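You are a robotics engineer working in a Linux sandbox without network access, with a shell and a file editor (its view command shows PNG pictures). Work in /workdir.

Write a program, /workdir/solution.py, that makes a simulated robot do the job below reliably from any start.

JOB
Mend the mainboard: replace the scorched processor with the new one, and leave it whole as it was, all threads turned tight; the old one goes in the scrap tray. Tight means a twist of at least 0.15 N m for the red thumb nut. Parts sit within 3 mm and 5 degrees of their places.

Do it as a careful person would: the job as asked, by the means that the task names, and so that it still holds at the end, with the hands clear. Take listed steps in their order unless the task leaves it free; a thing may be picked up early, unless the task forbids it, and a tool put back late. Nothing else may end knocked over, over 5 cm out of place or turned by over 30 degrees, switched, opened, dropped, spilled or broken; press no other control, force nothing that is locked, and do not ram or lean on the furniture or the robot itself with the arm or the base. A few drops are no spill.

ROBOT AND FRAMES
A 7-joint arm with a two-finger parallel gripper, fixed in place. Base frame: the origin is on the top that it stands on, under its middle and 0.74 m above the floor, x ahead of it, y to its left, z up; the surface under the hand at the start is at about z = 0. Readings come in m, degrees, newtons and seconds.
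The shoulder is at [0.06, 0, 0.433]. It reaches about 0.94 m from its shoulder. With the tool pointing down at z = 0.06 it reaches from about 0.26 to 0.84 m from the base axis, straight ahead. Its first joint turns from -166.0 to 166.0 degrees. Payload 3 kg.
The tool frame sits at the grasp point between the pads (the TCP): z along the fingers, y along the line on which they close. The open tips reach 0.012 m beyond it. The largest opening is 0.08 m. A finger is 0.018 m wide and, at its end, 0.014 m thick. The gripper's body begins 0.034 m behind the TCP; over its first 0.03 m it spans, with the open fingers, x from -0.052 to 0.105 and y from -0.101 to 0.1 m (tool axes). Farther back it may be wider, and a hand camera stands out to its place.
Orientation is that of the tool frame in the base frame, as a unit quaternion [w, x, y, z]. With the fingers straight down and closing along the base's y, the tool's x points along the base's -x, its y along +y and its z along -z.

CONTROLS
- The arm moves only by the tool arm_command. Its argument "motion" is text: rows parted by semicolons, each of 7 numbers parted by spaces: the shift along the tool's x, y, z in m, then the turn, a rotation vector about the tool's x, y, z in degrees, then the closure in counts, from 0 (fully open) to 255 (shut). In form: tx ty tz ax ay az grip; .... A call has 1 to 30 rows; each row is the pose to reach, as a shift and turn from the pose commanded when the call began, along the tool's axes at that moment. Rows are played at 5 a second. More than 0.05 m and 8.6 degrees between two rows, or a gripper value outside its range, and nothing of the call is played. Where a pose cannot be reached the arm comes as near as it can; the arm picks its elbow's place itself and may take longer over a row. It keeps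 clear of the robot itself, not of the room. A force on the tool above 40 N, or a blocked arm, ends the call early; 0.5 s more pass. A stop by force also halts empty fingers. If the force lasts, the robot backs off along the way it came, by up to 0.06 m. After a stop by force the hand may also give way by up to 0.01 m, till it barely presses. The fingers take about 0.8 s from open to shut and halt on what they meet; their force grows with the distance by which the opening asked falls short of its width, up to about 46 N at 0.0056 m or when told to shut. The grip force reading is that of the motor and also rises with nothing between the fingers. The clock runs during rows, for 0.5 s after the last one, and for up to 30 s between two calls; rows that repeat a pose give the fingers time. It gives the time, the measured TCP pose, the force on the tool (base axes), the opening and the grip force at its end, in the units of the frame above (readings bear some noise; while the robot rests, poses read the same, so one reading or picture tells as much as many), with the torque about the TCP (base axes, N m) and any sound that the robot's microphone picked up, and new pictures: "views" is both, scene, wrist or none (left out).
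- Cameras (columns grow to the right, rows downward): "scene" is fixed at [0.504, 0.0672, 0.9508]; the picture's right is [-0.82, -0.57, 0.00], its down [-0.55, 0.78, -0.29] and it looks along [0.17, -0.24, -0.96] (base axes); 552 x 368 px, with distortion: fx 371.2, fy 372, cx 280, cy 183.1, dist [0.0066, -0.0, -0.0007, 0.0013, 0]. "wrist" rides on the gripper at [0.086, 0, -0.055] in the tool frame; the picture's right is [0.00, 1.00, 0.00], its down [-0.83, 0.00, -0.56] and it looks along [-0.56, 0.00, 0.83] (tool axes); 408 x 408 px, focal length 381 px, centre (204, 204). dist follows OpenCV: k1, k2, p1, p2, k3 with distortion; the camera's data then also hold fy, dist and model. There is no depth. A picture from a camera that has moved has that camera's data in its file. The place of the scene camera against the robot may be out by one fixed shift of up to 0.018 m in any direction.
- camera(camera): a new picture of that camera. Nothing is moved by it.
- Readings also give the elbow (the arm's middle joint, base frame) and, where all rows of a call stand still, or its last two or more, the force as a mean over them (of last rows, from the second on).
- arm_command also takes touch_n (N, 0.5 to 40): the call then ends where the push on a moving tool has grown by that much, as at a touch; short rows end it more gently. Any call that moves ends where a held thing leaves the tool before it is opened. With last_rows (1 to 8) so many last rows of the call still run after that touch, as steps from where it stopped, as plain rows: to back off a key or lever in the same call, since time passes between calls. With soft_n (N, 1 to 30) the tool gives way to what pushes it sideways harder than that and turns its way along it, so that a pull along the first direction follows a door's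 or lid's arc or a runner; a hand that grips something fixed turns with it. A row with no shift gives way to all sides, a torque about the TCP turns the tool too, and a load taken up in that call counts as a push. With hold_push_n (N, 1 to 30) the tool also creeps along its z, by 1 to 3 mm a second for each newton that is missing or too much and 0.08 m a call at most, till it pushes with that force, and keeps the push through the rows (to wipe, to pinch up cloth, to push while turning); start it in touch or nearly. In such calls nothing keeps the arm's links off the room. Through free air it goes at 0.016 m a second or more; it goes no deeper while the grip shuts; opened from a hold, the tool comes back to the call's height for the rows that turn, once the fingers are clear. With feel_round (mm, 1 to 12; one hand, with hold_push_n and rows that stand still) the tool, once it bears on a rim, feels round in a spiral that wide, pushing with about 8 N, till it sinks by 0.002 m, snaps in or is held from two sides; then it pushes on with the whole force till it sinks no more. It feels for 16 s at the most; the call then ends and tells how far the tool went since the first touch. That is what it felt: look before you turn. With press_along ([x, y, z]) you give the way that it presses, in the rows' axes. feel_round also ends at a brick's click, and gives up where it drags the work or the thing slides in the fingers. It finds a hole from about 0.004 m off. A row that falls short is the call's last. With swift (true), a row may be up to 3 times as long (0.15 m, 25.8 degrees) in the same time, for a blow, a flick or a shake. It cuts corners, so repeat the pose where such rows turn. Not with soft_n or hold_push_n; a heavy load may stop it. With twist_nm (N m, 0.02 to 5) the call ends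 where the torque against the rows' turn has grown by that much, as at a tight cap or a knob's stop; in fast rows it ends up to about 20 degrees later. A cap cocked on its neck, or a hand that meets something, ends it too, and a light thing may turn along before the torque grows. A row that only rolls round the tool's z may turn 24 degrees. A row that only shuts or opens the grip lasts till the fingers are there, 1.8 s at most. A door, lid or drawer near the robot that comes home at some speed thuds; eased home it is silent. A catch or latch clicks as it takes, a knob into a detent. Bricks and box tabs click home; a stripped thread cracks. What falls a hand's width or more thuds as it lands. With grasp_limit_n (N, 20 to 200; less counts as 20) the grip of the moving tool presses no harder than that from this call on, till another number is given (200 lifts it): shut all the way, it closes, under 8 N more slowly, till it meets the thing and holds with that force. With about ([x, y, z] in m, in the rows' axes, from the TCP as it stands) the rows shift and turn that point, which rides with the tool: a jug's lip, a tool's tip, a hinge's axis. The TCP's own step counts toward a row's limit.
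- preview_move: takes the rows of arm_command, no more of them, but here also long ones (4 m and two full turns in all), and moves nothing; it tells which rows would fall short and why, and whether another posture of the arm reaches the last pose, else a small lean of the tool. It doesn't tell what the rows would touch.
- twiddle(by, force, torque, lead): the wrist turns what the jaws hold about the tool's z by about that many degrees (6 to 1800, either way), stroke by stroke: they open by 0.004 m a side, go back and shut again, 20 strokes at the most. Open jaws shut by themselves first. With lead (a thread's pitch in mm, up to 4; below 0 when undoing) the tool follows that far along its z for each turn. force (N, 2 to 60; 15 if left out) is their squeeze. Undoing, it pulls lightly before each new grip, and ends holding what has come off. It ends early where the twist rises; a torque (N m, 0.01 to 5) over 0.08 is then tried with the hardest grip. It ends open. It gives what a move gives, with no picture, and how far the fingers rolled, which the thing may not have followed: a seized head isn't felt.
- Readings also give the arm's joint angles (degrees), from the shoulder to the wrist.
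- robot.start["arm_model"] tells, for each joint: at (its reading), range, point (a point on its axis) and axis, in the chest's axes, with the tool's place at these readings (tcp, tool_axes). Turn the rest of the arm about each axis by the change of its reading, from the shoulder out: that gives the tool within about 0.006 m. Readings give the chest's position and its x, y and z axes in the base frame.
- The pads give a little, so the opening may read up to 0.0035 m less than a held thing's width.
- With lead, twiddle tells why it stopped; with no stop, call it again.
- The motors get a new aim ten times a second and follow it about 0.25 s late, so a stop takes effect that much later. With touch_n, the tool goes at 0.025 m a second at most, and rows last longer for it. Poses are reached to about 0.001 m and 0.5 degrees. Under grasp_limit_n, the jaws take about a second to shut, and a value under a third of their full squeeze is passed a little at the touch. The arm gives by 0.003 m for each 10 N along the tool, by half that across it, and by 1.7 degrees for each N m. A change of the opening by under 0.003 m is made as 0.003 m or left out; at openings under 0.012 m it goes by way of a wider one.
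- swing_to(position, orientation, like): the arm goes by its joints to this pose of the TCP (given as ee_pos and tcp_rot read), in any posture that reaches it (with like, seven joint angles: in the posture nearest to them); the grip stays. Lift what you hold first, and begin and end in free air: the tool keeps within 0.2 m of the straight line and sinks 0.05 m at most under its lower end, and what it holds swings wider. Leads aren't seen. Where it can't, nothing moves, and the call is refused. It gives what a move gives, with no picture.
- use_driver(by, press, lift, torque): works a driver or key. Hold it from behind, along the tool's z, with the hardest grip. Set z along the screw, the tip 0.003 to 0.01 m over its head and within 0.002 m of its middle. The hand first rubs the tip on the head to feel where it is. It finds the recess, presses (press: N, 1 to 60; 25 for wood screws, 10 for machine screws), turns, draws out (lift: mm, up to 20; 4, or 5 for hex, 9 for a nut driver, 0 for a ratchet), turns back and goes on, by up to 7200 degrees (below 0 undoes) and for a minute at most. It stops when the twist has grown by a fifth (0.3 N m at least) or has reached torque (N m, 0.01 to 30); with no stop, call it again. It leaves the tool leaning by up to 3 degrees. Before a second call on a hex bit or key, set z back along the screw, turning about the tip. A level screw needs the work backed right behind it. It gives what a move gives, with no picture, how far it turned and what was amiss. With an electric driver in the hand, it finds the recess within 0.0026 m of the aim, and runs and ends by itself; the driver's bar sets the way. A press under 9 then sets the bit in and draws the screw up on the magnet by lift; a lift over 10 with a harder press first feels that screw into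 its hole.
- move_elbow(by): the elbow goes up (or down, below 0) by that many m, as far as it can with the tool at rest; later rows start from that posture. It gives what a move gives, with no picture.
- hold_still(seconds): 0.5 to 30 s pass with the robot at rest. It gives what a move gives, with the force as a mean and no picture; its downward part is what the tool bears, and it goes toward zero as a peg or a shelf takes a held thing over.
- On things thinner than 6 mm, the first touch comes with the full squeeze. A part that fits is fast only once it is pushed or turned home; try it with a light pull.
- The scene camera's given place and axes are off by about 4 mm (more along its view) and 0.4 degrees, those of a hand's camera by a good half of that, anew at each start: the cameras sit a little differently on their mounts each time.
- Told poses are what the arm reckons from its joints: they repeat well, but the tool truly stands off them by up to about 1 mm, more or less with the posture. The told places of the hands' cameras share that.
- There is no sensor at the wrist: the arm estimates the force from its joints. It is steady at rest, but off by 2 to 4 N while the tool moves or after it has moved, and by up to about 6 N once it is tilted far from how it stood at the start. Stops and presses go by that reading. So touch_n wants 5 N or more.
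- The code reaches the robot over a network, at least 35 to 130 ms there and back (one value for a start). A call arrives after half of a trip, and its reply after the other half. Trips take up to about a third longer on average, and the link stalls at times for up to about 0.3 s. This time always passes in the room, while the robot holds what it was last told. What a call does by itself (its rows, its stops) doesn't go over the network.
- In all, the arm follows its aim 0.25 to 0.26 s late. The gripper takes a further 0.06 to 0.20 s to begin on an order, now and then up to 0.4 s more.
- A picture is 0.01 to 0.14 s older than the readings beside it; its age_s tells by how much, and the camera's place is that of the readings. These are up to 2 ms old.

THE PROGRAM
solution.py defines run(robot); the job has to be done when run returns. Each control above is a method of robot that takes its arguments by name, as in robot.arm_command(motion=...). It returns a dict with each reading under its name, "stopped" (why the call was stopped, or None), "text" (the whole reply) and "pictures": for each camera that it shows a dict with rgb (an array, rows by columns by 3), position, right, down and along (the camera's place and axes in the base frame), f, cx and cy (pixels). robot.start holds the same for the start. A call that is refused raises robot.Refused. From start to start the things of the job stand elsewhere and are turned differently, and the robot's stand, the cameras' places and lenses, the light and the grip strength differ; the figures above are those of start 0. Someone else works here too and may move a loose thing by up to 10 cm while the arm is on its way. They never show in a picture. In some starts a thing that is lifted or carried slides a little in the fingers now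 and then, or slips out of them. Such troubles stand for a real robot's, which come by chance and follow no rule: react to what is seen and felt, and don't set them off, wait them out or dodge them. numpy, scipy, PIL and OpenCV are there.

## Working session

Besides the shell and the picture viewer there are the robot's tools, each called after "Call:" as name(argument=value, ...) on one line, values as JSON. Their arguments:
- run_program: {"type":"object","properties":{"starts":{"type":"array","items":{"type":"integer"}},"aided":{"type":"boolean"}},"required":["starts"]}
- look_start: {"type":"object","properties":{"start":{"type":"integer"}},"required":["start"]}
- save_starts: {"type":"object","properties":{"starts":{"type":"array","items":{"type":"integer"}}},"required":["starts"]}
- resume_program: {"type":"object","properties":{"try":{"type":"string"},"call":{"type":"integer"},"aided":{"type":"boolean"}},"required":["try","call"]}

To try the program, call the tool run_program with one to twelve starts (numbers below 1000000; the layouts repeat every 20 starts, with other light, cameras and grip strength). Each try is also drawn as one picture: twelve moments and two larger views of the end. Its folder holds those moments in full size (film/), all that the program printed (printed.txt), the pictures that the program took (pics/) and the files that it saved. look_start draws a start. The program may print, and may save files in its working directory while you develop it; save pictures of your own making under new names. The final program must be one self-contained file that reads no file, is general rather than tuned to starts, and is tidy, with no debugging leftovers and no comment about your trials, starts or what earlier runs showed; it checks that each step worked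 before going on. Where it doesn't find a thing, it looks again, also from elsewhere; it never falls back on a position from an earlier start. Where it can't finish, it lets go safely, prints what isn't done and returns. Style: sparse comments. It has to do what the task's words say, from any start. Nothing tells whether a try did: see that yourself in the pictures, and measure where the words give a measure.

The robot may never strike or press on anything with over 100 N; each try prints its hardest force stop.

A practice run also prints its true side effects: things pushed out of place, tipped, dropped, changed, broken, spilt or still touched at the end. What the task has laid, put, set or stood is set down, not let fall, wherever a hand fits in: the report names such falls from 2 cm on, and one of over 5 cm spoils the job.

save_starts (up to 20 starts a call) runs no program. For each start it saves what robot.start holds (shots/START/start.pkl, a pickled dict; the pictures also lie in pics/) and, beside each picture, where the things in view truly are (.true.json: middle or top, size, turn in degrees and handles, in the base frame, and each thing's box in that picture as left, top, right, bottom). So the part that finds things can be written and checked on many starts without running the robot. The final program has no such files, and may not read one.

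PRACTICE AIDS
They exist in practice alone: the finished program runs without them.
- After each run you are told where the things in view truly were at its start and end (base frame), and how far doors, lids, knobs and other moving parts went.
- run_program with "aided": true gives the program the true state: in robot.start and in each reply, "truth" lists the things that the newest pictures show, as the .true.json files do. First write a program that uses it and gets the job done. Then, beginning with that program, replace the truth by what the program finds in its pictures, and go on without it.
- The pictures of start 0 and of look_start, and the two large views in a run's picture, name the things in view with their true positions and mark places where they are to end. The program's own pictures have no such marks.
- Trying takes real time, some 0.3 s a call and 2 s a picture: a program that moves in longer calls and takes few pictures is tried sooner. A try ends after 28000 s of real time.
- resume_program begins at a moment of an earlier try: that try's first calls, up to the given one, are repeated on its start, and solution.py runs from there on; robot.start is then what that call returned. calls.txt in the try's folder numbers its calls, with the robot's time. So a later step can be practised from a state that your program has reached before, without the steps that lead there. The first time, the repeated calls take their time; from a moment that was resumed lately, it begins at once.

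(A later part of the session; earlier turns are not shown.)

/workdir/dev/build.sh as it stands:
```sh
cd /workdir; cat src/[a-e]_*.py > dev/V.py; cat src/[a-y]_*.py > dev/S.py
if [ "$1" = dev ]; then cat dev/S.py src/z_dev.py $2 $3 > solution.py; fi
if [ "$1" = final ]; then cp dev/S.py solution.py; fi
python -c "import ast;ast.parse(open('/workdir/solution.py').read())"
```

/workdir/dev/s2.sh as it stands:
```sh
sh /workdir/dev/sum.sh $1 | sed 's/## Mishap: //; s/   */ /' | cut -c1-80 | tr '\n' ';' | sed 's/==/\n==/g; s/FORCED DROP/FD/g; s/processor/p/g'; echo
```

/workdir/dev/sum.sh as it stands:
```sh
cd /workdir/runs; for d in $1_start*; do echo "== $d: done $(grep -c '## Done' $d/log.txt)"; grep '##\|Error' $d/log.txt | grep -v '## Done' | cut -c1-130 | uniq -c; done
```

Call:
run_program(starts=[108,106,104,112,113,114,115,116,117,118,119,121], aided=true)

```text
start 108: the program ran to its end; ended at 1093 s after 312 calls; force stops 0; side effects: none; picture: runs/021_start108/film.png
truly, at the start (base frame, m): processor middle [0.625, -0.135, 0.018], turned 180.0 degrees; finned cooler middle [0.53, -0.303, 0.04], turned -180.0 degrees; red thumb nut middle [0.58, -0.303, 0.051], turned -180.0 degrees; red thumb nut middle [0.48, -0.303, 0.051], turned -180.0 degrees; scrap tray top [0.44, -0.144, 0.004], turned 2.0 degrees; dimmer cover middle [0.197, -0.395, 0.041], turned 180.0 degrees; cartridge fuse middle [0.27, -0.213, 0.011], turned -180.0 degrees; ring choke middle [0.2, -0.225, 0.007], turned -180.0 degrees; fuse rest middle [0.27, -0.19, 0.005], turned 180.0 degrees; cartridge fuse middle [0.27, -0.169, 0.011], turned -180.0 degrees; orange relay middle [0.135, -0.277, 0.014], turned 180.0 degrees; triac module middle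 [0.135, -0.225, 0.017], turned 180.0 degrees; ring choke middle [0.2, -0.165, 0.007], turned -180.0 degrees; triac module middle [0.135, -0.165, 0.017], turned 180.0 degrees; mainboard middle [0.53, -0.295, 0.02], turned -180.0 degrees; scrap tray middle [0.44, -0.144, 0.011], turned 2.0 degrees
truly, at the end (base frame, m): finned cooler middle [0.529, -0.302, 0.04], turned 179.0 degrees; red thumb nut middle [0.579, -0.303, 0.05], turned -68.0 degrees; red thumb nut middle [0.479, -0.301, 0.05], turned -34.0 degrees; scorched processor middle [0.439, -0.144, 0.007], turned -178.0 degrees; scrap tray top [0.439, -0.144, 0.004], turned 2.0 degrees; mainboard middle [0.529, -0.294, 0.02], turned 179.0 degrees; scrap tray middle [0.439, -0.144, 0.011], turned 2.0 degrees; chip stand middle [0.625, -0.135, 0.008], turned -180.0 degrees; orange fuse carton middle [0.735, -0.3, 0.009], turned -90.0 degrees; leaflet middle [0.558, -0.591, 0.133], turned -180.0 degrees; white triac carton middle [0.735, -0.17, 0.009], turned -90.0 degrees; cartridge fuse middle [0.27, -0.213, 0.011], turned -180.0 degrees; fuse rest middle [0.27, -0.19, 0.005], turned 180.0 degrees; cartridge fuse middle [0.27, -0.169, 0.011], turned -180.0 degrees; blue mailer right inner wall middle [0.829, -0.209, 0.002], turned to 0.0 degrees (shut 90.0, open 0.0); dimmer cover middle [0.197, -0.395, 0.041], turned 180.0 degrees
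truly, parts that move: blue mailer right inner wall turns from 90 (shut) to 0 (open) degrees: 0 at the start, 0 to 0 on the way, 0 at the end; blue mailer right wall top turns from 90 (shut) to 0 (open) degrees: 0 at the start, 0 to 0 on the way, 0 at the end; blue mailer right back ear turns from 90 (shut) to 0 (open) degrees: 0 at the start, 0 to 0 on the way, 0 at the end; blue mailer right outer wall turns from 90 (shut) to 0 (open) degrees: -0 at the start, -0 to -0 on the way, -0 at the end; blue mailer right lid wing turns from 90 (shut) to 0 (open) degrees: 0 at the start, 0 to 0 on the way, 0 at the end; blue mailer right front ear turns from 90 (shut) to 0 (open) degrees: -0 at the start, -0 to -0 on the way, -0 at the end

start 106: the program ran to its end; ended at 1140 s after 322 calls; force stops 0; side effects: none; picture: runs/021_start106/film.png
truly, at the start (base frame, m): processor middle [0.625, -0.085, 0.018], turned 180.0 degrees; finned cooler middle [0.53, -0.253, 0.04], turned -180.0 degrees; red thumb nut middle [0.58, -0.253, 0.051], turned -180.0 degrees; red thumb nut middle [0.48, -0.253, 0.051], turned -180.0 degrees; scrap tray top [0.518, -0.076, 0.004], turned -14.0 degrees; dimmer cover middle [0.197, -0.345, 0.041], turned 180.0 degrees; mainboard middle [0.53, -0.245, 0.02], turned 180.0 degrees; cartridge fuse middle [0.27, -0.163, 0.011], turned -180.0 degrees; fuse rest middle [0.27, -0.14, 0.005], turned 180.0 degrees; cartridge fuse middle [0.27, -0.119, 0.011], turned -180.0 degrees; ring choke middle [0.2, -0.175, 0.007], turned 180.0 degrees; leaflet middle [0.56, -0.539, 0.133], turned 180.0 degrees; orange relay middle [0.135, -0.227, 0.014], turned 180.0 degrees; ring choke middle [0.2, -0.115, 0.007],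 turned 180.0 degrees; triac module middle [0.135, -0.175, 0.017], turned 180.0 degrees; scrap tray middle [0.518, -0.076, 0.011], turned -14.0 degrees
truly, at the end (base frame, m): finned cooler middle [0.529, -0.254, 0.04], turned 179.0 degrees; red thumb nut middle [0.579, -0.255, 0.051], turned -36.0 degrees; red thumb nut middle [0.479, -0.253, 0.05], turned -31.0 degrees; scorched processor middle [0.518, -0.077, 0.007], turned -14.0 degrees; scrap tray top [0.52, -0.077, 0.004], turned -14.0 degrees; mainboard middle [0.529, -0.246, 0.02], turned 179.0 degrees; scrap tray middle [0.52, -0.077, 0.011], turned -14.0 degrees; chip stand middle [0.625, -0.085, 0.008], turned 180.0 degrees; orange fuse carton middle [0.735, -0.25, 0.009], turned -90.0 degrees; leaflet middle [0.56, -0.539, 0.133], turned 180.0 degrees; white triac carton middle [0.735, -0.12, 0.009], turned -90.0 degrees; blue mailer right inner wall middle [0.829, -0.159, 0.002], turned to 0.0 degrees (shut 90.0, open 0.0); dimmer cover middle [0.197, -0.345, 0.041], turned 180.0 degrees; blue mailer right wall top middle [0.862, -0.159, 0.002], turned to 0.0 degrees (shut 90.0, open 0.0); ring choke middle [0.2, -0.115, 0.007], turned 180.0 degrees
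truly, parts that move: blue mailer right inner wall turns from 90 (shut) to 0 (open) degrees: 0 at the start, 0 to 0 on the way, 0 at the end; blue mailer right wall top turns from 90 (shut) to 0 (open) degrees: 0 at the start, 0 to 0 on the way, 0 at the end; blue mailer right back ear turns from 90 (shut) to 0 (open) degrees: 0 at the start, 0 to 0 on the way, 0 at the end; blue mailer right outer wall turns from 90 (shut) to 0 (open) degrees: -0 at the start, -0 to -0 on the way, -0 at the end; blue mailer right lid wing turns from 90 (shut) to 0 (open) degrees: 0 at the start, 0 to 0 on the way, 0 at the end; blue mailer right front ear turns from 90 (shut) to 0 (open) degrees: -0 at the start, -0 to -0 on the way, -0 at the end

start 104: the program ran to its end; ended at 1269 s after 389 calls; force stops 0; side effects: none; picture: runs/021_start104/film.png
truly, at the start (base frame, m): processor middle [0.675, -0.085, 0.018], turned 180.0 degrees; finned cooler middle [0.58, -0.253, 0.04], turned -180.0 degrees; red thumb nut middle [0.63, -0.253, 0.051], turned -180.0 degrees; red thumb nut middle [0.53, -0.253, 0.051], turned -180.0 degrees; scrap tray top [0.51, -0.09, 0.004], turned 78.0 degrees; scrap tray middle [0.51, -0.09, 0.011], turned 78.0 degrees; chip stand middle [0.675, -0.085, 0.008], turned 180.0 degrees; mainboard middle [0.58, -0.245, 0.02], turned -180.0 degrees; white triac carton middle [0.785, -0.12, 0.009], turned -90.0 degrees; cartridge fuse middle [0.32, -0.119, 0.011], turned -180.0 degrees; fuse rest middle [0.32, -0.14, 0.005], turned 180.0 degrees; cartridge fuse middle [0.32, -0.163, 0.011], turned -180.0 degrees; ring choke middle [0.25, -0.115, 0.007], turned -180.0 degrees; orange fuse carton middle [0.785, -0.25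, 0.009], turned -90.0 degrees; ring choke middle [0.25, -0.175, 0.007], turned -180.0 degrees; blue mailer right inner wall middle [0.879, -0.159, 0.002], turned to 0.0 degrees (shut 90.0, open 0.0)
truly, at the end (base frame, m): finned cooler middle [0.581, -0.254, 0.04], turned 180.0 degrees; red thumb nut middle [0.63, -0.253, 0.05], turned -17.0 degrees; red thumb nut middle [0.53, -0.252, 0.05], turned -48.0 degrees; scorched processor middle [0.511, -0.091, 0.007], turned -101.0 degrees; scrap tray top [0.51, -0.09, 0.004], turned 78.0 degrees; mainboard middle [0.58, -0.245, 0.02], turned 180.0 degrees; scrap tray middle [0.51, -0.09, 0.011], turned 78.0 degrees; chip stand middle [0.675, -0.085, 0.008], turned -180.0 degrees; orange fuse carton middle [0.785, -0.25, 0.009], turned -90.0 degrees; leaflet middle [0.61, -0.539, 0.133], turned 180.0 degrees; white triac carton middle [0.785, -0.12, 0.009], turned -90.0 degrees; fuse rest middle [0.32, -0.14, 0.005], turned 180.0 degrees; cartridge fuse middle [0.32, -0.119, 0.011], turned -180.0 degrees; blue mailer right inner wall middle [0.879, -0.159, 0.002], turned to 0.0 degrees (shut 90.0, open 0.0); dimmer cover middle [0.247, -0.345, 0.041], turned 180.0 degrees; blue mailer right wall top middle [0.912, -0.159, 0.002], turned to 0.0 degrees (shut 90.0, open 0.0)
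truly, parts that move: blue mailer right inner wall turns from 90 (shut) to 0 (open) degrees: 0 at the start, 0 to 0 on the way, 0 at the end; blue mailer right wall top turns from 90 (shut) to 0 (open) degrees: 0 at the start, 0 to 0 on the way, 0 at the end; blue mailer right back ear turns from 90 (shut) to 0 (open) degrees: 0 at the start, 0 to 0 on the way, 0 at the end; blue mailer right outer wall turns from 90 (shut) to 0 (open) degrees: -0 at the start, -0 to -0 on the way, -0 at the end; blue mailer right lid wing turns from 90 (shut) to 0 (open) degrees: 0 at the start, 0 to 0 on the way, 0 at the end; blue mailer right front ear turns from 90 (shut) to 0 (open) degrees: -0 at the start, -0 to -0 on the way, -0 at the end; blue mailer back wall turns from 90 (shut) to 0 (open) degrees: -0 at the start, -0 to -0 on the way, -0 at the end

start 112: the program ran to its end; ended at 1160 s after 318 calls; force stops 0; side effects: none; picture: runs/021_start112/film.png
truly, at the start (base frame, m): processor middle [0.675, -0.135, 0.018], turned 180.0 degrees; finned cooler middle [0.58, -0.303, 0.04], turned -180.0 degrees; red thumb nut middle [0.63, -0.303, 0.051], turned -180.0 degrees; red thumb nut middle [0.53, -0.303, 0.051], turned -180.0 degrees; scrap tray top [0.545, -0.142, 0.004], turned -165.0 degrees; scrap tray middle [0.545, -0.142, 0.011], turned -165.0 degrees; cartridge fuse middle [0.32, -0.169, 0.011], turned -180.0 degrees
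truly, at the end (base frame, m): finned cooler middle [0.578, -0.303, 0.04], turned 179.0 degrees; red thumb nut middle [0.628, -0.304, 0.05], turned -23.0 degrees; red thumb nut middle [0.528, -0.303, 0.05], turned -27.0 degrees; scorched processor middle [0.545, -0.142, 0.007], turned -165.0 degrees; scrap tray top [0.545, -0.142, 0.004], turned -165.0 degrees; mainboard middle [0.578, -0.295, 0.02], turned 179.0 degrees; scrap tray middle [0.545, -0.142, 0.011], turned -165.0 degrees; chip stand middle [0.675, -0.135, 0.008], turned 180.0 degrees; orange fuse carton middle [0.785, -0.3, 0.009], turned -90.0 degrees; leaflet middle [0.61, -0.589, 0.133], turned 180.0 degrees; white triac carton middle [0.785, -0.17, 0.009], turned -90.0 degrees; fuse rest middle [0.32, -0.19, 0.005], turned 180.0 degrees; cartridge fuse middle [0.32, -0.169, 0.011], turned -180.0 degrees; dimmer cover middle [0.247, -0.395, 0.041], turned 180.0 degrees; blue mailer right inner wall middle [0.879, -0.209, 0.002], turned to 0.0 degrees (shut 90.0, open 0.0); blue mailer right wall top middle [0.912, -0.209, 0.002], turned to 0.0 degrees (shut 90.0, open 0.0)
truly, parts that move: blue mailer right inner wall turns from 90 (shut) to 0 (open) degrees: 0 at the start, 0 to 0 on the way, 0 at the end; blue mailer right lid wing turns from 90 (shut) to 0 (open) degrees: 0 at the start, 0 to 0 on the way, 0 at the end; blue mailer right wall top turns from 90 (shut) to 0 (open) degrees: 0 at the start, 0 to 0 on the way, 0 at the end; blue mailer right back ear turns from 90 (shut) to 0 (open) degrees: 0 at the start, 0 to 0 on the way, 0 at the end; blue mailer right outer wall turns from 90 (shut) to 0 (open) degrees: -0 at the start, -0 to -0 on the way, -0 at the end; blue mailer right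 front ear turns from 90 (shut) to 0 (open) degrees: -0 at the start, -0 to -0 on the way, -0 at the end

start 113: the program ran to its end; ended at 1235 s after 399 calls; force stops 0; side effects: none; picture: runs/021_start113/film.png
truly, at the start (base frame, m): processor middle [0.725, -0.085, 0.018], turned 180.0 degrees; finned cooler middle [0.63, -0.253, 0.04], turned -180.0 degrees; red thumb nut middle [0.68, -0.253, 0.051], turned -180.0 degrees; red thumb nut middle [0.58, -0.253, 0.051], turned -180.0 degrees; scrap tray top [0.617, -0.084, 0.004], turned 53.0 degrees; dimmer cover middle [0.297, -0.345, 0.041], turned 180.0 degrees; orange relay middle [0.235, -0.227, 0.014], turned 180.0 degrees; cartridge fuse middle [0.37, -0.163, 0.011], turned -180.0 degrees; ring choke middle [0.3, -0.175, 0.007], turned -180.0 degrees; triac module middle [0.235, -0.175, 0.017], turned 180.0 degrees; fuse rest middle [0.37, -0.14, 0.005], turned 180.0 degrees; cartridge fuse middle [0.37, -0.119, 0.011], turned -180.0 degrees; ring choke middle [0.3, -0.115, 0.007], turned -180.0 degrees; triac module middle [0.235, -0.115, 0.017], turned 180.0 degrees; dimmer chassis middle [0.065, -0.206, 0.029], turned 180.0 degrees; screw rack middle [0.065, -0.347, 0.006], turned 180.0 degrees
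truly, at the end (base frame, m): finned cooler middle [0.629, -0.254, 0.04], turned 179.0 degrees; red thumb nut middle [0.679, -0.254, 0.05], turned -35.0 degrees; red thumb nut middle [0.579, -0.253, 0.05], turned 24.0 degrees; scorched processor middle [0.618, -0.086, 0.007], turned -127.0 degrees; scrap tray top [0.617, -0.086, 0.004], turned 53.0 degrees; mainboard middle [0.629, -0.246, 0.02], turned 179.0 degrees; scrap tray middle [0.617, -0.086, 0.011], turned 53.0 degrees; chip stand middle [0.725, -0.085, 0.008], turned 180.0 degrees; orange fuse carton middle [0.835, -0.25, 0.009], turned -90.0 degrees; leaflet middle [0.66, -0.539, 0.133], turned 180.0 degrees; white triac carton middle [0.835, -0.12, 0.009], turned -90.0 degrees; fuse rest middle [0.37, -0.14, 0.005], turned 180.0 degrees; cartridge fuse middle [0.37, -0.119, 0.011], turned -180.0 degrees; blue mailer right inner wall middle [0.929, -0.159, 0.002], turned to 0.0 degrees (shut 90.0, open 0.0); dimmer cover middle [0.297, -0.345, 0.041], turned 180.0 degrees; blue mailer right wall top middle [0.962, -0.159, 0.002], turned to 0.0 degrees (shut 90.0, open 0.0)
truly, parts that move: blue mailer right inner wall turns from 90 (shut) to 0 (open) degrees: 0 at the start, 0 to 0 on the way, 0 at the end; blue mailer right lid wing turns from 90 (shut) to 0 (open) degrees: 0 at the start, 0 to 0 on the way, 0 at the end; blue mailer right wall top turns from 90 (shut) to 0 (open) degrees: 0 at the start, 0 to 0 on the way, 0 at the end; blue mailer right back ear turns from 90 (shut) to 0 (open) degrees: 0 at the start, 0 to 0 on the way, 0 at the end; blue mailer right outer wall turns from 90 (shut) to 0 (open) degrees: -0 at the start, -0 to -0 on the way, -0 at the end; blue mailer right front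 ear turns from 90 (shut) to 0 (open) degrees: -0 at the start, -0 to -0 on the way, -0 at the end

start 114: the program ran to its end; ended at 1296 s after 430 calls; force stops 0; side effects: none; picture: runs/021_start114/film.png
truly, at the start (base frame, m): processor middle [0.625, -0.085, 0.018], turned 180.0 degrees; finned cooler middle [0.53, -0.253, 0.04], turned -180.0 degrees; red thumb nut middle [0.58, -0.253, 0.051], turned -180.0 degrees; red thumb nut middle [0.48, -0.253, 0.051], turned -180.0 degrees; scrap tray top [0.371, -0.26, 0.004], turned -21.0 degrees; chip stand middle [0.625, -0.085, 0.008], turned 180.0 degrees; cartridge fuse middle [0.27, -0.119, 0.011], turned -180.0 degrees; fuse rest middle [0.27, -0.14, 0.005], turned 180.0 degrees; cartridge fuse middle [0.27, -0.163, 0.011], turned -180.0 degrees; ring choke middle [0.2, -0.115, 0.007], turned -180.0 degrees
truly, at the end (base frame, m): finned cooler middle [0.528, -0.254, 0.04], turned 179.0 degrees; red thumb nut middle [0.579, -0.254, 0.05], turned 166.0 degrees; red thumb nut middle [0.479, -0.253, 0.05], turned 175.0 degrees; scorched processor middle [0.373, -0.261, 0.007], turned -21.0 degrees; scrap tray top [0.374, -0.261, 0.004], turned -21.0 degrees; mainboard middle [0.529, -0.245, 0.02], turned 179.0 degrees; scrap tray middle [0.374, -0.261, 0.011], turned -21.0 degrees; chip stand middle [0.625, -0.085, 0.008], turned -180.0 degrees; orange fuse carton middle [0.735, -0.25, 0.009], turned -90.0 degrees; leaflet middle [0.56, -0.539, 0.133], turned 180.0 degrees; white triac carton middle [0.735, -0.12, 0.009], turned -90.0 degrees; fuse rest middle [0.27, -0.14, 0.005], turned 180.0 degrees; cartridge fuse middle [0.27, -0.119, 0.011], turned -180.0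 degrees; blue mailer right inner wall middle [0.829, -0.159, 0.002], turned to 0.0 degrees (shut 90.0, open 0.0); dimmer cover middle [0.197, -0.345, 0.041], turned 180.0 degrees; blue mailer right wall top middle [0.862, -0.159, 0.002], turned to 0.0 degrees (shut 90.0, open 0.0)
truly, parts that move: blue mailer right inner wall turns from 90 (shut) to 0 (open) degrees: 0 at the start, 0 to 0 on the way, 0 at the end; blue mailer right wall top turns from 90 (shut) to 0 (open) degrees: 0 at the start, 0 to 0 on the way, 0 at the end; blue mailer right back ear turns from 90 (shut) to 0 (open) degrees: 0 at the start, 0 to 0 on the way, 0 at the end; blue mailer right outer wall turns from 90 (shut) to 0 (open) degrees: -0 at the start, -0 to -0 on the way, -0 at the end; blue mailer right lid wing turns from 90 (shut) to 0 (open) degrees: 0 at the start, 0 to 0 on the way, 0 at the end; blue mailer right front ear turns from 90 (shut) to 0 (open) degrees: -0 at the start, -0 to -0 on the way, -0 at the end

start 115: the program ran to its end; ended at 1157 s after 337 calls; force stops 0; side effects: none; picture: runs/021_start115/film.png
truly, at the start (base frame, m): processor middle [0.725, -0.085, 0.018], turned 180.0 degrees; finned cooler middle [0.63, -0.253, 0.04], turned -180.0 degrees; red thumb nut middle [0.68, -0.253, 0.051], turned -180.0 degrees; red thumb nut middle [0.58, -0.253, 0.051], turned -180.0 degrees; scrap tray top [0.621, -0.087, 0.004], turned -174.0 degrees; dimmer cover middle [0.297, -0.345, 0.041], turned 180.0 degrees; cartridge fuse middle [0.37, -0.163, 0.011], turned -180.0 degrees; ring choke middle [0.3, -0.175, 0.007], turned -180.0 degrees; fuse rest middle [0.37, -0.14, 0.005], turned 180.0 degrees; orange relay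 middle [0.235, -0.227, 0.014], turned 180.0 degrees; cartridge fuse middle [0.37, -0.119, 0.011], turned -180.0 degrees; triac module middle [0.235, -0.175, 0.017], turned 180.0 degrees; ring choke middle [0.3, -0.115, 0.007], turned -180.0 degrees; mainboard middle [0.63, -0.245, 0.02], turned -180.0 degrees; triac module middle [0.235, -0.115, 0.017], turned 180.0 degrees; leaflet middle [0.66, -0.539, 0.133], turned 180.0 degrees
truly, at the end (base frame, m): finned cooler middle [0.629, -0.253, 0.04], turned 180.0 degrees; red thumb nut middle [0.679, -0.253, 0.051], turned -25.0 degrees; red thumb nut middle [0.579, -0.253, 0.05], turned -41.0 degrees; scorched processor middle [0.622, -0.086, 0.007], turned -174.0 degrees; scrap tray top [0.621, -0.087, 0.004], turned -174.0 degrees; mainboard middle [0.629, -0.245, 0.02], turned 180.0 degrees; scrap tray middle [0.621, -0.087, 0.011], turned -174.0 degrees; chip stand middle [0.725, -0.085, 0.008], turned -180.0 degrees; orange fuse carton middle [0.835, -0.25, 0.009], turned -90.0 degrees; leaflet middle [0.66, -0.539, 0.133], turned 180.0 degrees; white triac carton middle [0.835, -0.12, 0.009], turned -90.0 degrees; cartridge fuse middle [0.37, -0.163, 0.011], turned -180.0 degrees; fuse rest middle [0.37, -0.14, 0.005], turned 180.0 degrees; cartridge fuse middle [0.37, -0.119, 0.011], turned -180.0 degrees; blue mailer right inner wall middle [0.929, -0.159, 0.002], turned to 0.0 degrees (shut 90.0, open 0.0); dimmer cover middle [0.297, -0.345, 0.041], turned 180.0 degrees
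truly, parts that move: blue mailer right inner wall turns from 90 (shut) to 0 (open) degrees: 0 at the start, 0 to 0 on the way, 0 at the end; blue mailer right lid wing turns from 90 (shut) to 0 (open) degrees: 0 at the start, 0 to 0 on the way, 0 at the end; blue mailer right back ear turns from 90 (shut) to 0 (open) degrees: 0 at the start, 0 to 0 on the way, 0 at the end; blue mailer right wall top turns from 90 (shut) to 0 (open) degrees: 0 at the start, 0 to 0 on the way, 0 at the end; blue mailer right outer wall turns from 90 (shut) to 0 (open) degrees: -0 at the start, -0 to -0 on the way, -0 at the end; blue mailer right front ear turns from 90 (shut) to 0 (open) degrees: -0 at the start, -0 to -0 on the way, -0 at the end

start 116: the program ran to its end; ended at 1238 s after 359 calls; force stops 0; side effects: none; picture: runs/021_start116/film.png
truly, at the start (base frame, m): processor middle [0.675, -0.185, 0.018], turned 180.0 degrees; finned cooler middle [0.58, -0.353, 0.04], turned -180.0 degrees; red thumb nut middle [0.63, -0.353, 0.051], turned -180.0 degrees; red thumb nut middle [0.53, -0.353, 0.051], turned -180.0 degrees; scrap tray top [0.543, -0.187, 0.004], turned -123.0 degrees; scrap tray middle [0.543, -0.187, 0.011], turned -123.0 degrees; mainboard middle [0.58, -0.345, 0.02], turned -180.0 degrees; dimmer cover middle [0.247, -0.445, 0.041], turned 180.0 degrees; chip stand middle [0.675, -0.185, 0.008], turned 180.0 degrees
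truly, at the end (base frame, m): finned cooler middle [0.579, -0.353, 0.04], turned 180.0 degrees; red thumb nut middle [0.629, -0.353, 0.051], turned 166.0 degrees; red thumb nut middle [0.529, -0.353, 0.05], turned -85.0 degrees; scorched processor middle [0.544, -0.188, 0.007], turned -123.0 degrees; scrap tray top [0.544, -0.187, 0.004], turned -123.0 degrees; mainboard middle [0.579, -0.345, 0.02], turned 180.0 degrees; scrap tray middle [0.544, -0.187, 0.011], turned -123.0 degrees; chip stand middle [0.675, -0.185, 0.008], turned 180.0 degrees; orange fuse carton middle [0.785, -0.35, 0.009], turned -90.0 degrees; leaflet middle [0.61, -0.639, 0.133], turned 180.0 degrees; white triac carton middle [0.785, -0.22, 0.009], turned -90.0 degrees; blue mailer right inner wall middle [0.879, -0.259, 0.002], turned to 0.0 degrees (shut 90.0, open 0.0); dimmer cover middle [0.247, -0.445, 0.041], turned 180.0 degrees; blue mailer right wall top middle [0.912, -0.259, 0.002], turned to 0.0 degrees (shut 90.0, open 0.0)
truly, parts that move: blue mailer right inner wall turns from 90 (shut) to 0 (open) degrees: 0 at the start, 0 to 0 on the way, 0 at the end; blue mailer right wall top turns from 90 (shut) to 0 (open) degrees: 0 at the start, 0 to 0 on the way, 0 at the end; blue mailer right back ear turns from 90 (shut) to 0 (open) degrees: 0 at the start, 0 to 0 on the way, 0 at the end; blue mailer right outer wall turns from 90 (shut) to 0 (open) degrees: -0 at the start, -0 to -0 on the way, -0 at the end; blue mailer right lid wing turns from 90 (shut) to 0 (open) degrees: 0 at the start, 0 to 0 on the way, 0 at the end; blue mailer right front ear turns from 90 (shut) to 0 (open) degrees: -0 at the start, -0 to -0 on the way, -0 at the end

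start 117: the program ran to its end; ended at 1205 s after 351 calls; force stops 0; side effects: none; picture: runs/021_start117/film.png
truly, at the start (base frame, m): processor middle [0.725, -0.135, 0.018], turned 180.0 degrees; finned cooler middle [0.63, -0.303, 0.04], turned -180.0 degrees; red thumb nut middle [0.68, -0.303, 0.051], turned -180.0 degrees; red thumb nut middle [0.58, -0.303, 0.051], turned -180.0 degrees; scrap tray top [0.591, -0.126, 0.004], turned 121.0 degrees; scrap tray middle [0.591, -0.126, 0.011], turned 121.0 degrees; chip stand middle [0.725, -0.135, 0.008], turned 180.0 degrees; fuse rest middle [0.37, -0.19, 0.005], turned 180.0 degrees; cartridge fuse middle [0.37, -0.213, 0.011], turned -180.0 degrees; mainboard middle [0.63, -0.295, 0.02], turned -180.0 degrees; white triac carton middle [0.835, -0.17, 0.009], turned -90.0 degrees; ring choke middle [0.3, -0.225, 0.007], turned -180.0 degrees; triac module middle [0.235, -0.225, 0.017], turned 180.0 degrees
truly, at the end (base frame, m): finned cooler middle [0.63, -0.302, 0.04], turned 180.0 degrees; red thumb nut middle [0.68, -0.303, 0.05], turned 134.0 degrees; red thumb nut middle [0.58, -0.302, 0.05], turned -29.0 degrees; scorched processor middle [0.592, -0.127, 0.007], turned -59.0 degrees; scrap tray top [0.593, -0.128, 0.004], turned 121.0 degrees; mainboard middle [0.63, -0.294, 0.02], turned 180.0 degrees; scrap tray middle [0.593, -0.128, 0.011], turned 121.0 degrees; chip stand middle [0.725, -0.135, 0.008], turned -180.0 degrees; orange fuse carton middle [0.835, -0.3, 0.009], turned -90.0 degrees; leaflet middle [0.66, -0.589, 0.133], turned 180.0 degrees; white triac carton middle [0.835, -0.17, 0.009], turned -90.0 degrees; cartridge fuse middle [0.37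, -0.213, 0.011], turned -180.0 degrees; fuse rest middle [0.37, -0.19, 0.005], turned 180.0 degrees; cartridge fuse middle [0.37, -0.169, 0.011], turned -180.0 degrees; blue mailer right inner wall middle [0.929, -0.209, 0.002], turned to 0.0 degrees (shut 90.0, open 0.0); dimmer cover middle [0.297, -0.395, 0.041], turned 180.0 degrees
truly, parts that move: blue mailer right inner wall turns from 90 (shut) to 0 (open) degrees: 0 at the start, 0 to 0 on the way, 0 at the end; blue mailer right wall top turns from 90 (shut) to 0 (open) degrees: 0 at the start, 0 to 0 on the way, 0 at the end; blue mailer right back ear turns from 90 (shut) to 0 (open) degrees: 0 at the start, 0 to 0 on the way, 0 at the end; blue mailer right outer wall turns from 90 (shut) to 0 (open) degrees: -0 at the start, -0 to -0 on the way, -0 at the end; blue mailer right lid wing turns from 90 (shut) to 0 (open) degrees: 0 at the start, 0 to 0 on the way, 0 at the end; blue mailer right front ear turns from 90 (shut) to 0 (open) degrees: -0 at the start, -0 to -0 on the way, -0 at the end

start 118: the program ran to its end; ended at 1259 s after 409 calls; force stops 0; side effects: none; picture: runs/021_start118/film.png
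truly, at the start (base frame, m): processor middle [0.725, -0.135, 0.018], turned 180.0 degrees; finned cooler middle [0.63, -0.303, 0.04], turned -180.0 degrees; red thumb nut middle [0.68, -0.303, 0.051], turned -180.0 degrees; red thumb nut middle [0.58, -0.303, 0.051], turned -180.0 degrees; scrap tray top [0.605, -0.143, 0.004], turned 27.0 degrees; cartridge fuse middle [0.37, -0.169, 0.011], turned -180.0 degrees; cartridge fuse middle [0.37, -0.213, 0.011], turned -180.0 degrees; fuse rest middle [0.37, -0.19, 0.005], turned 180.0 degrees; ring choke middle [0.3, -0.165, 0.007], turned -180.0 degrees; ring choke middle [0.3, -0.225, 0.007], turned -180.0 degrees; scrap tray middle [0.605, -0.143, 0.011], turned 27.0 degrees; triac module middle [0.235, -0.165, 0.017], turned 180.0 degrees; triac module middle [0.235, -0.225, 0.017], turned 180.0 degrees; mainboard middle [0.63, -0.295, 0.02], turned -180.0 degrees; dimmer cover middle [0.297, -0.395, 0.041], turned 180.0 degrees; orange relay middle [0.235, -0.277, 0.014], turned 180.0 degrees
truly, at the end (base frame, m): finned cooler middle [0.629, -0.305, 0.04], turned 179.0 degrees; red thumb nut middle [0.679, -0.304, 0.05], turned 18.0 degrees; red thumb nut middle [0.579, -0.304, 0.05], turned 113.0 degrees; scorched processor middle [0.607, -0.143, 0.007], turned -153.0 degrees; scrap tray top [0.608, -0.142, 0.004], turned 27.0 degrees; mainboard middle [0.629, -0.296, 0.02], turned 180.0 degrees; scrap tray middle [0.608, -0.142, 0.011], turned 27.0 degrees; chip stand middle [0.725, -0.135, 0.008], turned 180.0 degrees; orange fuse carton middle [0.835, -0.3, 0.009], turned -90.0 degrees; leaflet middle [0.66, -0.589, 0.133], turned 180.0 degrees; white triac carton middle [0.835, -0.17, 0.009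], turned -90.0 degrees; fuse rest middle [0.37, -0.19, 0.005], turned 180.0 degrees; cartridge fuse middle [0.37, -0.169, 0.011], turned -180.0 degrees; blue mailer right inner wall middle [0.929, -0.209, 0.002], turned to 0.0 degrees (shut 90.0, open 0.0); dimmer cover middle [0.297, -0.395, 0.041], turned 180.0 degrees; blue mailer right wall top middle [0.962, -0.209, 0.002], turned to 0.0 degrees (shut 90.0, open 0.0)
truly, parts that move: blue mailer right inner wall turns from 90 (shut) to 0 (open) degrees: 0 at the start, 0 to 0 on the way, 0 at the end; blue mailer right wall top turns from 90 (shut) to 0 (open) degrees: 0 at the start, 0 to 0 on the way, 0 at the end; blue mailer right back ear turns from 90 (shut) to 0 (open) degrees: 0 at the start, 0 to 0 on the way, 0 at the end; blue mailer right outer wall turns from 90 (shut) to 0 (open) degrees: -0 at the start, -0 to -0 on the way, -0 at the end; blue mailer right lid wing turns from 90 (shut) to 0 (open) degrees: 0 at the start, 0 to 0 on the way, 0 at the end

start 119: the program ran to its end; ended at 1248 s after 358 calls; force stops 0; side effects: none; picture: runs/021_start119/film.png
truly, at the start (base frame, m): processor middle [0.775, -0.185, 0.018], turned 180.0 degrees; finned cooler middle [0.68, -0.353, 0.04], turned -180.0 degrees; red thumb nut middle [0.73, -0.353, 0.051], turned -180.0 degrees; red thumb nut middle [0.63, -0.353, 0.051], turned -180.0 degrees; scrap tray top [0.599, -0.201, 0.004], turned 176.0 degrees; cartridge fuse middle [0.42, -0.219, 0.011], turned -180.0 degrees; fuse rest middle [0.42, -0.24, 0.005], turned 180.0 degrees; cartridge fuse middle [0.42, -0.263, 0.011], turned -180.0 degrees; scrap tray middle [0.599, -0.201, 0.011], turned 176.0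 degrees; triac module middle [0.285, -0.275, 0.017], turned 180.0 degrees; orange relay middle [0.285, -0.327, 0.014], turned 180.0 degrees; mainboard middle [0.68, -0.345, 0.02], turned -180.0 degrees; chip stand middle [0.775, -0.185, 0.008], turned 180.0 degrees; dimmer cover middle [0.347, -0.445, 0.041], turned 180.0 degrees
truly, at the end (base frame, m): finned cooler middle [0.678, -0.353, 0.04], turned 180.0 degrees; red thumb nut middle [0.728, -0.353, 0.051], turned 143.0 degrees; red thumb nut middle [0.628, -0.352, 0.05], turned 82.0 degrees; scorched processor middle [0.6, -0.2, 0.007], turned -4.0 degrees; scrap tray top [0.599, -0.201, 0.004], turned 176.0 degrees; mainboard middle [0.678, -0.345, 0.02], turned 179.0 degrees; scrap tray middle [0.599, -0.201, 0.011], turned 176.0 degrees; chip stand middle [0.775, -0.185, 0.008], turned 180.0 degrees; orange fuse carton middle [0.885, -0.35, 0.009], turned -90.0 degrees; leaflet middle [0.71, -0.639, 0.133], turned 180.0 degrees; white triac carton middle [0.885, -0.22, 0.009], turned -90.0 degrees; fuse rest middle [0.42, -0.24, 0.005], turned 180.0 degrees; blue mailer right inner wall middle [0.979, -0.259, 0.002], turned to 0.0 degrees (shut 90.0, open 0.0); dimmer cover middle [0.347, -0.445, 0.041], turned 180.0 degrees; blue mailer right wall top middle [1.012, -0.259, 0.002], turned to 0.0 degrees (shut 90.0, open 0.0)
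truly, parts that move: blue mailer right inner wall turns from 90 (shut) to 0 (open) degrees: 0 at the start, 0 to 0 on the way, 0 at the end; blue mailer right wall top turns from 90 (shut) to 0 (open) degrees: 0 at the start, 0 to 0 on the way, 0 at the end; blue mailer right back ear turns from 90 (shut) to 0 (open) degrees: 0 at the start, 0 to 0 on the way, 0 at the end; blue mailer right outer wall turns from 90 (shut) to 0 (open) degrees: -0 at the start, -0 to -0 on the way, -0 at the end; blue mailer right lid wing turns from 90 (shut) to 0 (open) degrees: 0 at the start, 0 to 0 on the way, 0 at the end; blue mailer right front ear turns from 90 (shut) to 0 (open) degrees: -0 at the start, -0 to -0 on the way, -0 at the end

start 121: the program ran to its end; ended at 1222 s after 356 calls; force stops 0; side effects: none; picture: runs/021_start121/film.png
truly, at the start (base frame, m): processor middle [0.675, -0.085, 0.018], turned 180.0 degrees; finned cooler middle [0.58, -0.253, 0.04], turned -180.0 degrees; red thumb nut middle [0.63, -0.253, 0.051], turned -180.0 degrees; red thumb nut middle [0.53, -0.253, 0.051], turned -180.0 degrees; scrap tray top [0.496, -0.099, 0.004], turned -93.0 degrees; scrap tray middle [0.496, -0.099, 0.011], turned -93.0 degrees; fuse rest middle [0.32, -0.14, 0.005], turned 180.0 degrees; mainboard middle [0.58, -0.245, 0.02], turned 180.0 degrees; chip stand middle [0.675, -0.085, 0.008], turned 180.0 degrees; dimmer cover middle [0.247, -0.345, 0.041], turned 180.0 degrees; white triac carton middle [0.785, -0.12, 0.009], turned -90.0 degrees; orange fuse carton middle [0.785, -0.25, 0.009], turned -90.0 degrees
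truly, at the end (base frame, m): finned cooler middle [0.578, -0.253, 0.04], turned 180.0 degrees; red thumb nut middle [0.629, -0.253, 0.051], turned -13.0 degrees; red thumb nut middle [0.529, -0.253, 0.05], turned -126.0 degrees; scorched processor middle [0.496, -0.099, 0.007], turned -93.0 degrees; scrap tray top [0.496, -0.1, 0.004], turned -93.0 degrees; mainboard middle [0.579, -0.245, 0.02], turned 180.0 degrees; scrap tray middle [0.496, -0.1, 0.011], turned -93.0 degrees; chip stand middle [0.675, -0.085, 0.008], turned 180.0 degrees; orange fuse carton middle [0.785, -0.25, 0.009], turned -90.0 degrees; leaflet middle [0.61, -0.539, 0.133], turned 180.0 degrees; white triac carton middle [0.785, -0.12, 0.009], turned -90.0 degrees; cartridge fuse middle [0.32, -0.163, 0.011], turned -180.0 degrees; fuse rest middle [0.32, -0.14, 0.005], turned 180.0 degrees; cartridge fuse middle [0.32, -0.119, 0.011], turned -180.0 degrees; blue mailer right inner wall middle [0.879, -0.159, 0.002], turned to 0.0 degrees (shut 90.0, open 0.0); dimmer cover middle [0.247, -0.345, 0.041], turned 180.0 degrees
truly, parts that move: blue mailer right inner wall turns from 90 (shut) to 0 (open) degrees: 0 at the start, 0 to 0 on the way, 0 at the end; blue mailer right wall top turns from 90 (shut) to 0 (open) degrees: 0 at the start, 0 to 0 on the way, 0 at the end; blue mailer right outer wall turns from 90 (shut) to 0 (open) degrees: -0 at the start, -0 to -0 on the way, -0 at the end; blue mailer right back ear turns from 90 (shut) to 0 (open) degrees: 0 at the start, 0 to 0 on the way, 0 at the end; blue mailer right front ear turns from 90 (shut) to 0 (open) degrees: -0 at the start, -0 to -0 on the way, -0 at the end; blue mailer right lid wing turns from 90 (shut) to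 0 (open) degrees: 0 at the start, 0 to 0 on the way, 0 at the end
```

```bash
cd /workdir; sh dev/s2.sh 021; for d in runs/021_*; do echo -n "${d#*start}: "; grep ">> twist\|nip_up>engage>over_board>view" $d/log.txt | sed 's/.*PIC.*/|/; s/ *>> twist //; s/[][(), ]\+/ /g' | awk '{printf "%s(%s) ", $1, $2}' | sed 's/\.0)/)/g; s/|()/|/g'; echo; done; for d in runs/021_*; do echo -n "${d#*start}: "; grep -c "insert>rise" $d/log.txt; done | tr '\n' ' '
```

```text
== 021_start104: done 11; 1 the part slipped out of the fingers;
== 021_start106: done 11;
== 021_start108: done 11;
== 021_start112: done 11;
== 021_start113: done 11; 1 the part slipped out of the fingers;
== 021_start114: done 11;
== 021_start115: done 11;
== 021_start116: done 11;
== 021_start117: done 11;
== 021_start118: done 11;
== 021_start119: done 11;
== 021_start121: done 11; 1 the part slipped out of the fingers;
104: | 0.19(134) -0.02(74) -0.06(14) 0.22(-46) | 0.30(-3) 0.03(-11) 0.12(-12) 0.10(-14) 0.02(-15) 0.27(-16) | 0.30(-47) 0.30(-48) | 0.24(-16) 0.17(-17) 
106: | 0.27(-25) 0.22(-30) | 0.22(-28) 0.22(-31) | 0.19(-30) 0.31(-30) | 0.15(-34) 0.02(-35) 0.11(-36) 0.21(-36) 
108: | 0.07(149) 0.15(88) 0.08(28) 0.27(-32) | 0.26(-33) 0.20(-62) | 0.22(-33) 0.20(-34) | 0.24(-67) 0.33(-68) 
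112: | 0.22(-12) -0.04(-22) 0.14(-24) 0.07(-25) 0.18(-26) | 0.31(-21) 0.18(-22) | 0.29(-27) 0.20(-27) | 0.19(-22) 0.34(-23) 
113: | 0.03(-32) -0.03(-92) 0.00(-152) -0.06(148) 0.03(87) 0.10(27) | 0.14(-6) 0.15(-29) 0.10(-30) 0.10(-31) 0.06(-32) 0.20(-32) | 0.21(26) 0.25(26) | 0.16(-33) 0.17(-33) | 0.03(25) 0.20(24) 0.15(24) | 0.14(-34) 0.30(-35) 0.26(-35) 
114: | 0.16(156) -0.20(96) -0.03(35) 0.07(-25) -0.04(-85) -0.28(-146) | -0.04(143) -0.02(83) -0.02(22) -0.08(-38) 0.08(-98) 0.16(-157) | 0.20(-178) 0.22(176) | 0.08(179) 0.26(175) 0.19(172) | 0.28(175) 0.02(175) 0.16(174) | 0.06(170) 0.07(170) 0.13(169) 0.11(168) 0.09(168) 0.17(167) | 0.05(167) 0.19(166) 0.23(166) 
115: | 0.04(170) 0.02(110) 0.04(49) 0.19(-11) 0.30(-40) | 0.36(-16) 0.35(-22) | 0.05(-40) 0.37(-41) 0.27(-41) | 0.22(-24) 0.10(-25) 0.30(-25) 
116: | 0.14(-57) 0.11(-78) 0.12(-81) 0.03(-82) 0.16(-83) -0.01(-84) | -0.11(-164) 0.20(176) 0.22(172) | 0.23(-84) 0.30(-84) | 0.16(168) 0.15(166) | 0.26(-85) 0.25(-85) 
117: | 0.01(-84) -0.01(-144) -0.02(156) -0.04(95) -0.01(35) 0.10(-25) | 0.18(166) 0.21(138) | 0.28(-26) 0.30(-28) | 0.11(136) 0.19(135) 0.25(134) | 0.17(-28) 0.18(-29) 
118: | 0.04(58) -0.03(-3) -0.10(-64) -0.04(-124) -0.07(175) 0.03(115) | -0.15(-26) 0.05(-85) 0.01(-145) 0.10(155) 0.14(96) 0.16(49) | 0.32(114) 0.42(114) | 0.24(24) 0.14(18) 0.24(18) | 0.33(113) 0.38(113) | 0.20(18) 0.30(18) 
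119: | 0.01(-23) -0.03(-82) -0.02(-142) 0.02(158) 0.13(98) 0.31(83) | 0.30(174) 0.30(151) | 0.26(83) 0.25(82) | 0.25(145) 0.24(143) | 0.11(82) 0.21(82) 0.01(82) 0.19(82) 
121: | 0.15(-98) 0.18(-125) | 0.43(-2) 0.28(-9) | 0.19(-126) 0.12(-126) 0.18(-126) | 0.15(-12) 0.28(-13) 
104: 0 106: 0 108: 0 112: 0 113: 0 114: 0 115: 0 116: 0 117: 0 118: 3 119: 0 121: 0 
```

```bash
cd /workdir && grep -n "insert>feel {'touch_n': 5}\|insert>rise\|watch_load\|STEP" runs/021_start118/log.txt | sed -n '8,60p' | cut -c1-190; for d in runs/021_*; do grep "watch_load NUT" $d/log.txt | tail -2 | sed 's/.*NUT \([^ ]*\).*grip/\1/' | tr '\n' ' '; echo; done
```

```text
162:==== STEP 4 at call 102
188:      fit watch_load CHIP 0.87/133 [ 605.26 -143.82   43.35] y26.51 tl0.3 d [ 0.95 -0.76 -0.43  0.01 -0.05 -0.03] grip [ 0.78 -0.72  8.88] *0/1 first 0.87
204:==== STEP 5 at call 128
227:      fit watch_load CHIP 0.92/133 [ 630.73 -303.83   51.18] y-0.31 tl0.2 d [ 0.6  -0.75 -0.23 -0.04 -0.1   0.38] grip [ 1.22 -0.72  9.48] *0/1 first 0.92
229:144 t605 fit>insert>feel {'touch_n': 5} [ 631.9 -305.6   34. ] y-89.8 tl0.2 F[-1.3, 2.6, 0.3] Tz0.16 w36.6/19.6 q3,7 -6,56 stopped in row 15: TOUCH now lies on the row's line, as far alo
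230:145 t606 fit>insert>feel {'touch_n': 5} [ 631.9 -305.5   33.9] y-89.8 tl0.2 F[-2.7, 2.8, -0.3] Tz0.11 w36.6/20.0 q3,7 -6,56 stopped in row 4: TOUCH now lies on the row's line, as far alo
231:146 t608 fit>insert>rise  [ 631.1 -305.4   45.6] y-89.8 tl0.2 F[-2.1, -0.5, 0.0] Tz-0.06 w36.6/20.6 q3,7 -6,56 
236:      fit watch_load CHIP 0.92/133 [ 631.31 -304.86   51.7 ] y0.20 tl0.2 d [-0.06 -0.01  0.02 -0.04 -0.07 -0.01] grip [ 1.15 -0.72  9.5 ] *0/1 first 0.92
238:150 t615 fit>insert>feel {'touch_n': 5} [ 632.1 -305.8   34.3] y-89.8 tl0.2 F[-3.6, -1.0, -0.3] Tz0.21 w36.6/20.1 q3,7 -6,55 stopped in row 16: TOUCH now lies on the row's line, as far a
239:151 t616 fit>insert>feel {'touch_n': 5} [ 632.  -305.8   34.2] y-89.8 tl0.2 F[-3.8, -0.4, 0.3] Tz0.22 w36.6/19.8 q3,7 -6,55 stopped in row 4: TOUCH now lies on the row's line, as far alo
240:152 t618 fit>insert>rise  [ 631.4 -305.7   46.1] y-89.8 tl0.2 F[-1.5, 1.0, -0.9] Tz0.01 w36.6/19.7 q3,7 -6,55 
245:      fit watch_load CHIP 0.92/133 [ 631.47 -305.21   50.96] y-0.27 tl0.2 d [-0.09 -0.01  0.05 -0.04 -0.05 -0.02] grip [ 1.06 -0.72  9.55] *0/1 first 0.92
247:156 t624 fit>insert>feel {'touch_n': 5} [ 631.7 -306.1   35. ] y-90.3 tl0.5 F[-3.2, 2.9, 0.7] Tz0.01 w36.6/20.1 q3,7 -6,55 stopped in row 15: TOUCH now lies on the row's line, as far alo
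248:157 t625 fit>insert>feel {'touch_n': 5} [ 631.9 -305.9   34.7] y-90.3 tl0.5 F[-4.1, 2.5, 1.6] Tz0.03 w36.6/20.3 q3,7 -6,55 stopped in row 4: TOUCH now lies on the row's line, as far alon
249:158 t627 fit>insert>rise  [ 631.5 -306.2   46.6] y-89.8 tl0.5 F[-3.1, 0.6, -1.2] Tz-0.11 w36.6/20.7 q3,7 -6,55 
254:      fit watch_load CHIP 0.92/133 [ 630.52 -304.98   51.27] y0.18 tl0.1 d [-0.04  0.    0.03 -0.03 -0.04  0.02] grip [ 1.01 -0.71  9.58] *0/1 first 0.92
256:162 t634 fit>insert>feel {'touch_n': 5} [ 631.5 -304.8   33.9] y-89.8 tl0.5 F[-2.9, -0.1, 0.7] Tz0.07 w36.6/20.1 q3,7 -6,55 stopped in row 16: TOUCH now lies on the row's line, as far al
257:163 t635 fit>insert>feel {'touch_n': 5} [ 631.  -305.2   32.9] y-89.8 tl0.5 F[-3.0, 0.5, 0.2] Tz-0.01 w36.6/20.0 q3,7 -6,55 stopped in row 4: TOUCH now lies on the row's line, as far alo
258:164 t636 fit>insert>feel {'touch_n': 5} [ 630.9 -305.1   31.9] y-89.8 tl0.5 F[-1.9, 1.4, 0.7] Tz-0.02 w36.6/19.9 q3,7 -6,55 stopped in row 5: TOUCH now lies on the row's line, as far alo
267:==== STEP 6 at call 168
281:      fit watch_load COOLER 0.69/152 [ 629.98 -304.78   62.56] y-1.40 tl0.2 d [ 0.14 -0.52  0.07 -0.02 -0.02  1.29] grip [ 0.74 -0.5  19.98] *0/20 first 0.69
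284:181 t666 fit>insert>feel {'touch_n': 5} [ 631.7 -304.    46.4] y1.1 tl0.1 F[-1.4, 1.0, 1.5] Tz0.1 w52.0/35.9 q3,7 8,-20 stopped in row 17: TOUCH now lies on the row's line, as far along 
293:==== STEP 7 at call 185
307:      fit watch_load NUT 0.91/62 [ 580.5  -305.33   65.46] y4.13 tl0.1 d [ 0.4  -0.69 -0.   -0.   -0.    0.  ] grip [ 0.47 -0.64 32.91] *0/1 first 0.91
309:197 t696 fit_nut>insert>feel {'touch_n': 5} [ 581.5 -303.6   68.8] y4.2 tl0.0 F[-0.7, -1.1, -0.1] Tz0.15 w21.3/28.5 q3,7 8,-25 stopped in row 20: TOUCH now lies on the row's line, as far
357:==== STEP 8 at call 227
370:      fit watch_load NUT 0.79/76 [ 679.19 -305.15   47.98] y3.66 tl1.2 d [-0.17 -0.83  3.16 -0.02  1.44  0.  ] grip [ 0.79 -0.7  50.06] *18/20 first 0.14
372:238 t912 fit_nut>insert>feel {'touch_n': 5} [ 679.6 -302.9   86.7] y4.2 tl1.3 F[-3.6, -0.8, 0.4] Tz0.2 w20.7/25.8 q3,7 -1,-32 stopped in row 16: TOUCH now lies on the row's line, as far 
409:==== STEP 9 at call 262
578:==== STEP 10 at call 402
590:==== STEP 11 at call 408
591:==== STEP 11 at call 408
592:==== STEP 11 at call 408
0.93/62 [-0.66  0.44 32.69] *0/1 first 0.93 0.92/60 [-0.65  0.62 33.04] *0/1 first 0.92 
0.87/74 [ 1.01 -0.61 33.16] *0/1 first 0.86 0.86/72 [ 0.51 -0.57 33.26] *0/1 first 0.86 
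0.88/62 [-1.35  0.72 33.28] *0/1 first 0.88 0.92/61 [-0.3   0.77 33.38] *0/1 first 0.92 
0.89/74 [ 0.1  -0.11 33.3 ] *0/1 first 0.89 0.94/75 [-0.96 -0.2  32.71] *0/1 first 0.94 
0.88/69 [-0.59 -0.46 44.49] *5/20 first 0.33 0.91/74 [ 0.53  0.29 32.68] *0/1 first 0.91 
0.88/73 [-0.4  -0.42 33.34] *0/1 first 0.88 0.91/72 [ 0.16 -0.41 33.84] *0/1 first 0.91 
0.86/61 [-0.93 -0.01 33.46] *0/1 first 0.86 0.92/61 [-2.25 -0.04 32.85] *0/20 first 0.82 
0.85/62 [ 1.26  0.02 33.3 ] *0/1 first 0.85 0.93/63 [ 0.6  -0.01 33.89] *0/1 first 0.93 
0.90/67 [-1.16  0.58 33.11] *0/1 first 0.90 0.93/67 [-0.63  0.47 32.82] *0/1 first 0.93 
0.91/62 [ 0.47 -0.64 32.91] *0/1 first 0.91 0.79/76 [ 0.79 -0.7  50.06] *18/20 first 0.14 
0.91/72 [-0.4   0.19 32.89] *0/1 first 0.91 0.94/74 [ 0.41  0.32 33.29] *0/1 first 0.94 
0.85/62 [-0.74 -0.46 33.18] *0/1 first 0.85 0.92/61 [-0.48 -0.42 32.98] *0/1 first 0.92 
```

```bash
cd /workdir && cat dev/x_drop.py; for r in 016 017 019 021; do for d in runs/${r}_*; do grep -B3 "Mishap: the part slipped" $d/log.txt | grep -v "FORCED" | grep "left the tool" | awk -v d=${d#runs/} '{print d,$3}' ; done; done 2>/dev/null | grep -v "^017" | head -40
```

```text
_play = Arm.play
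_D = dict(rng=None, left={})
_DROPS = {'first nut': 2, 'second nut': 2, 'cooler': 3, 'scorched processor': 2, 'new processor': 2}
_LAST = 7
def _setup(spy):
    _D['rng'] = np.random.default_rng(int(np.asarray(spy.start['pictures']['wrist']['rgb']).sum()))
    _D['left'] = dict(_DROPS)
def _play2(self, path, **options):
    job = _J[0]; rng = _D['rng']
    if job.load and self.held_width and len(path) > 3 and 'touch_n' not in options and _D['left'].get(job.load.name) and rng.random() < 0.8 and 'travel' in _where() and 'stand_up' not in _where():
        _D['left'][job.load.name] -= 1
        k = rng.integers(1, len(path))
        path = (path + [path[-1]] * 3)[:k + 3]
        shut = [255] * k + [self.counts(self.width + 12)] * 3
        rows = [self.aim.step_to(pose) * [MM, MM, MM, 1, 1, 1] for pose in path]
        self.reading = self.robot.arm_command(motion='; '.join(' '.join(f'{v:.5f}' for v in row) + f' {c}' for row, c in zip(rows, shut)))
        self.update_aim(path[-1]); self.held_width = None
        raise Mishap('FORCED DROP ' + job.load.name)
    return _play(self, path, **options)
Arm.play = _play2
_steps = Job.steps
Job.steps = lambda self: _steps(self)[:_LAST]
019_start102 scrap_old>locate>measure>travel
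019_start103 scrap_old>locate>measure>travel
019_start104 remove_cooler>park>set_down>travel
019_start104 fit>insert>park>set_down>travel
019_start104 fit>insert>park>set_down>travel
019_start108 remove_cooler>park>set_down>travel
019_start110 remove_nut>park>set_down>travel
021_start104 remove_nut>park>set_down>travel
021_start113 remove_nut>park>set_down>travel
021_start121 remove_nut>park>set_down>feel
```

```bash
cd /workdir && sed -i "s/^_DROPS = .*/_DROPS = {'first nut': 1, 'second nut': 1, 'cooler': 3, 'scorched processor': 2, 'new processor': 2}/" dev/x_drop.py && sh dev/build.sh dev dev/x_drop.py
```

```text
(no output)
```

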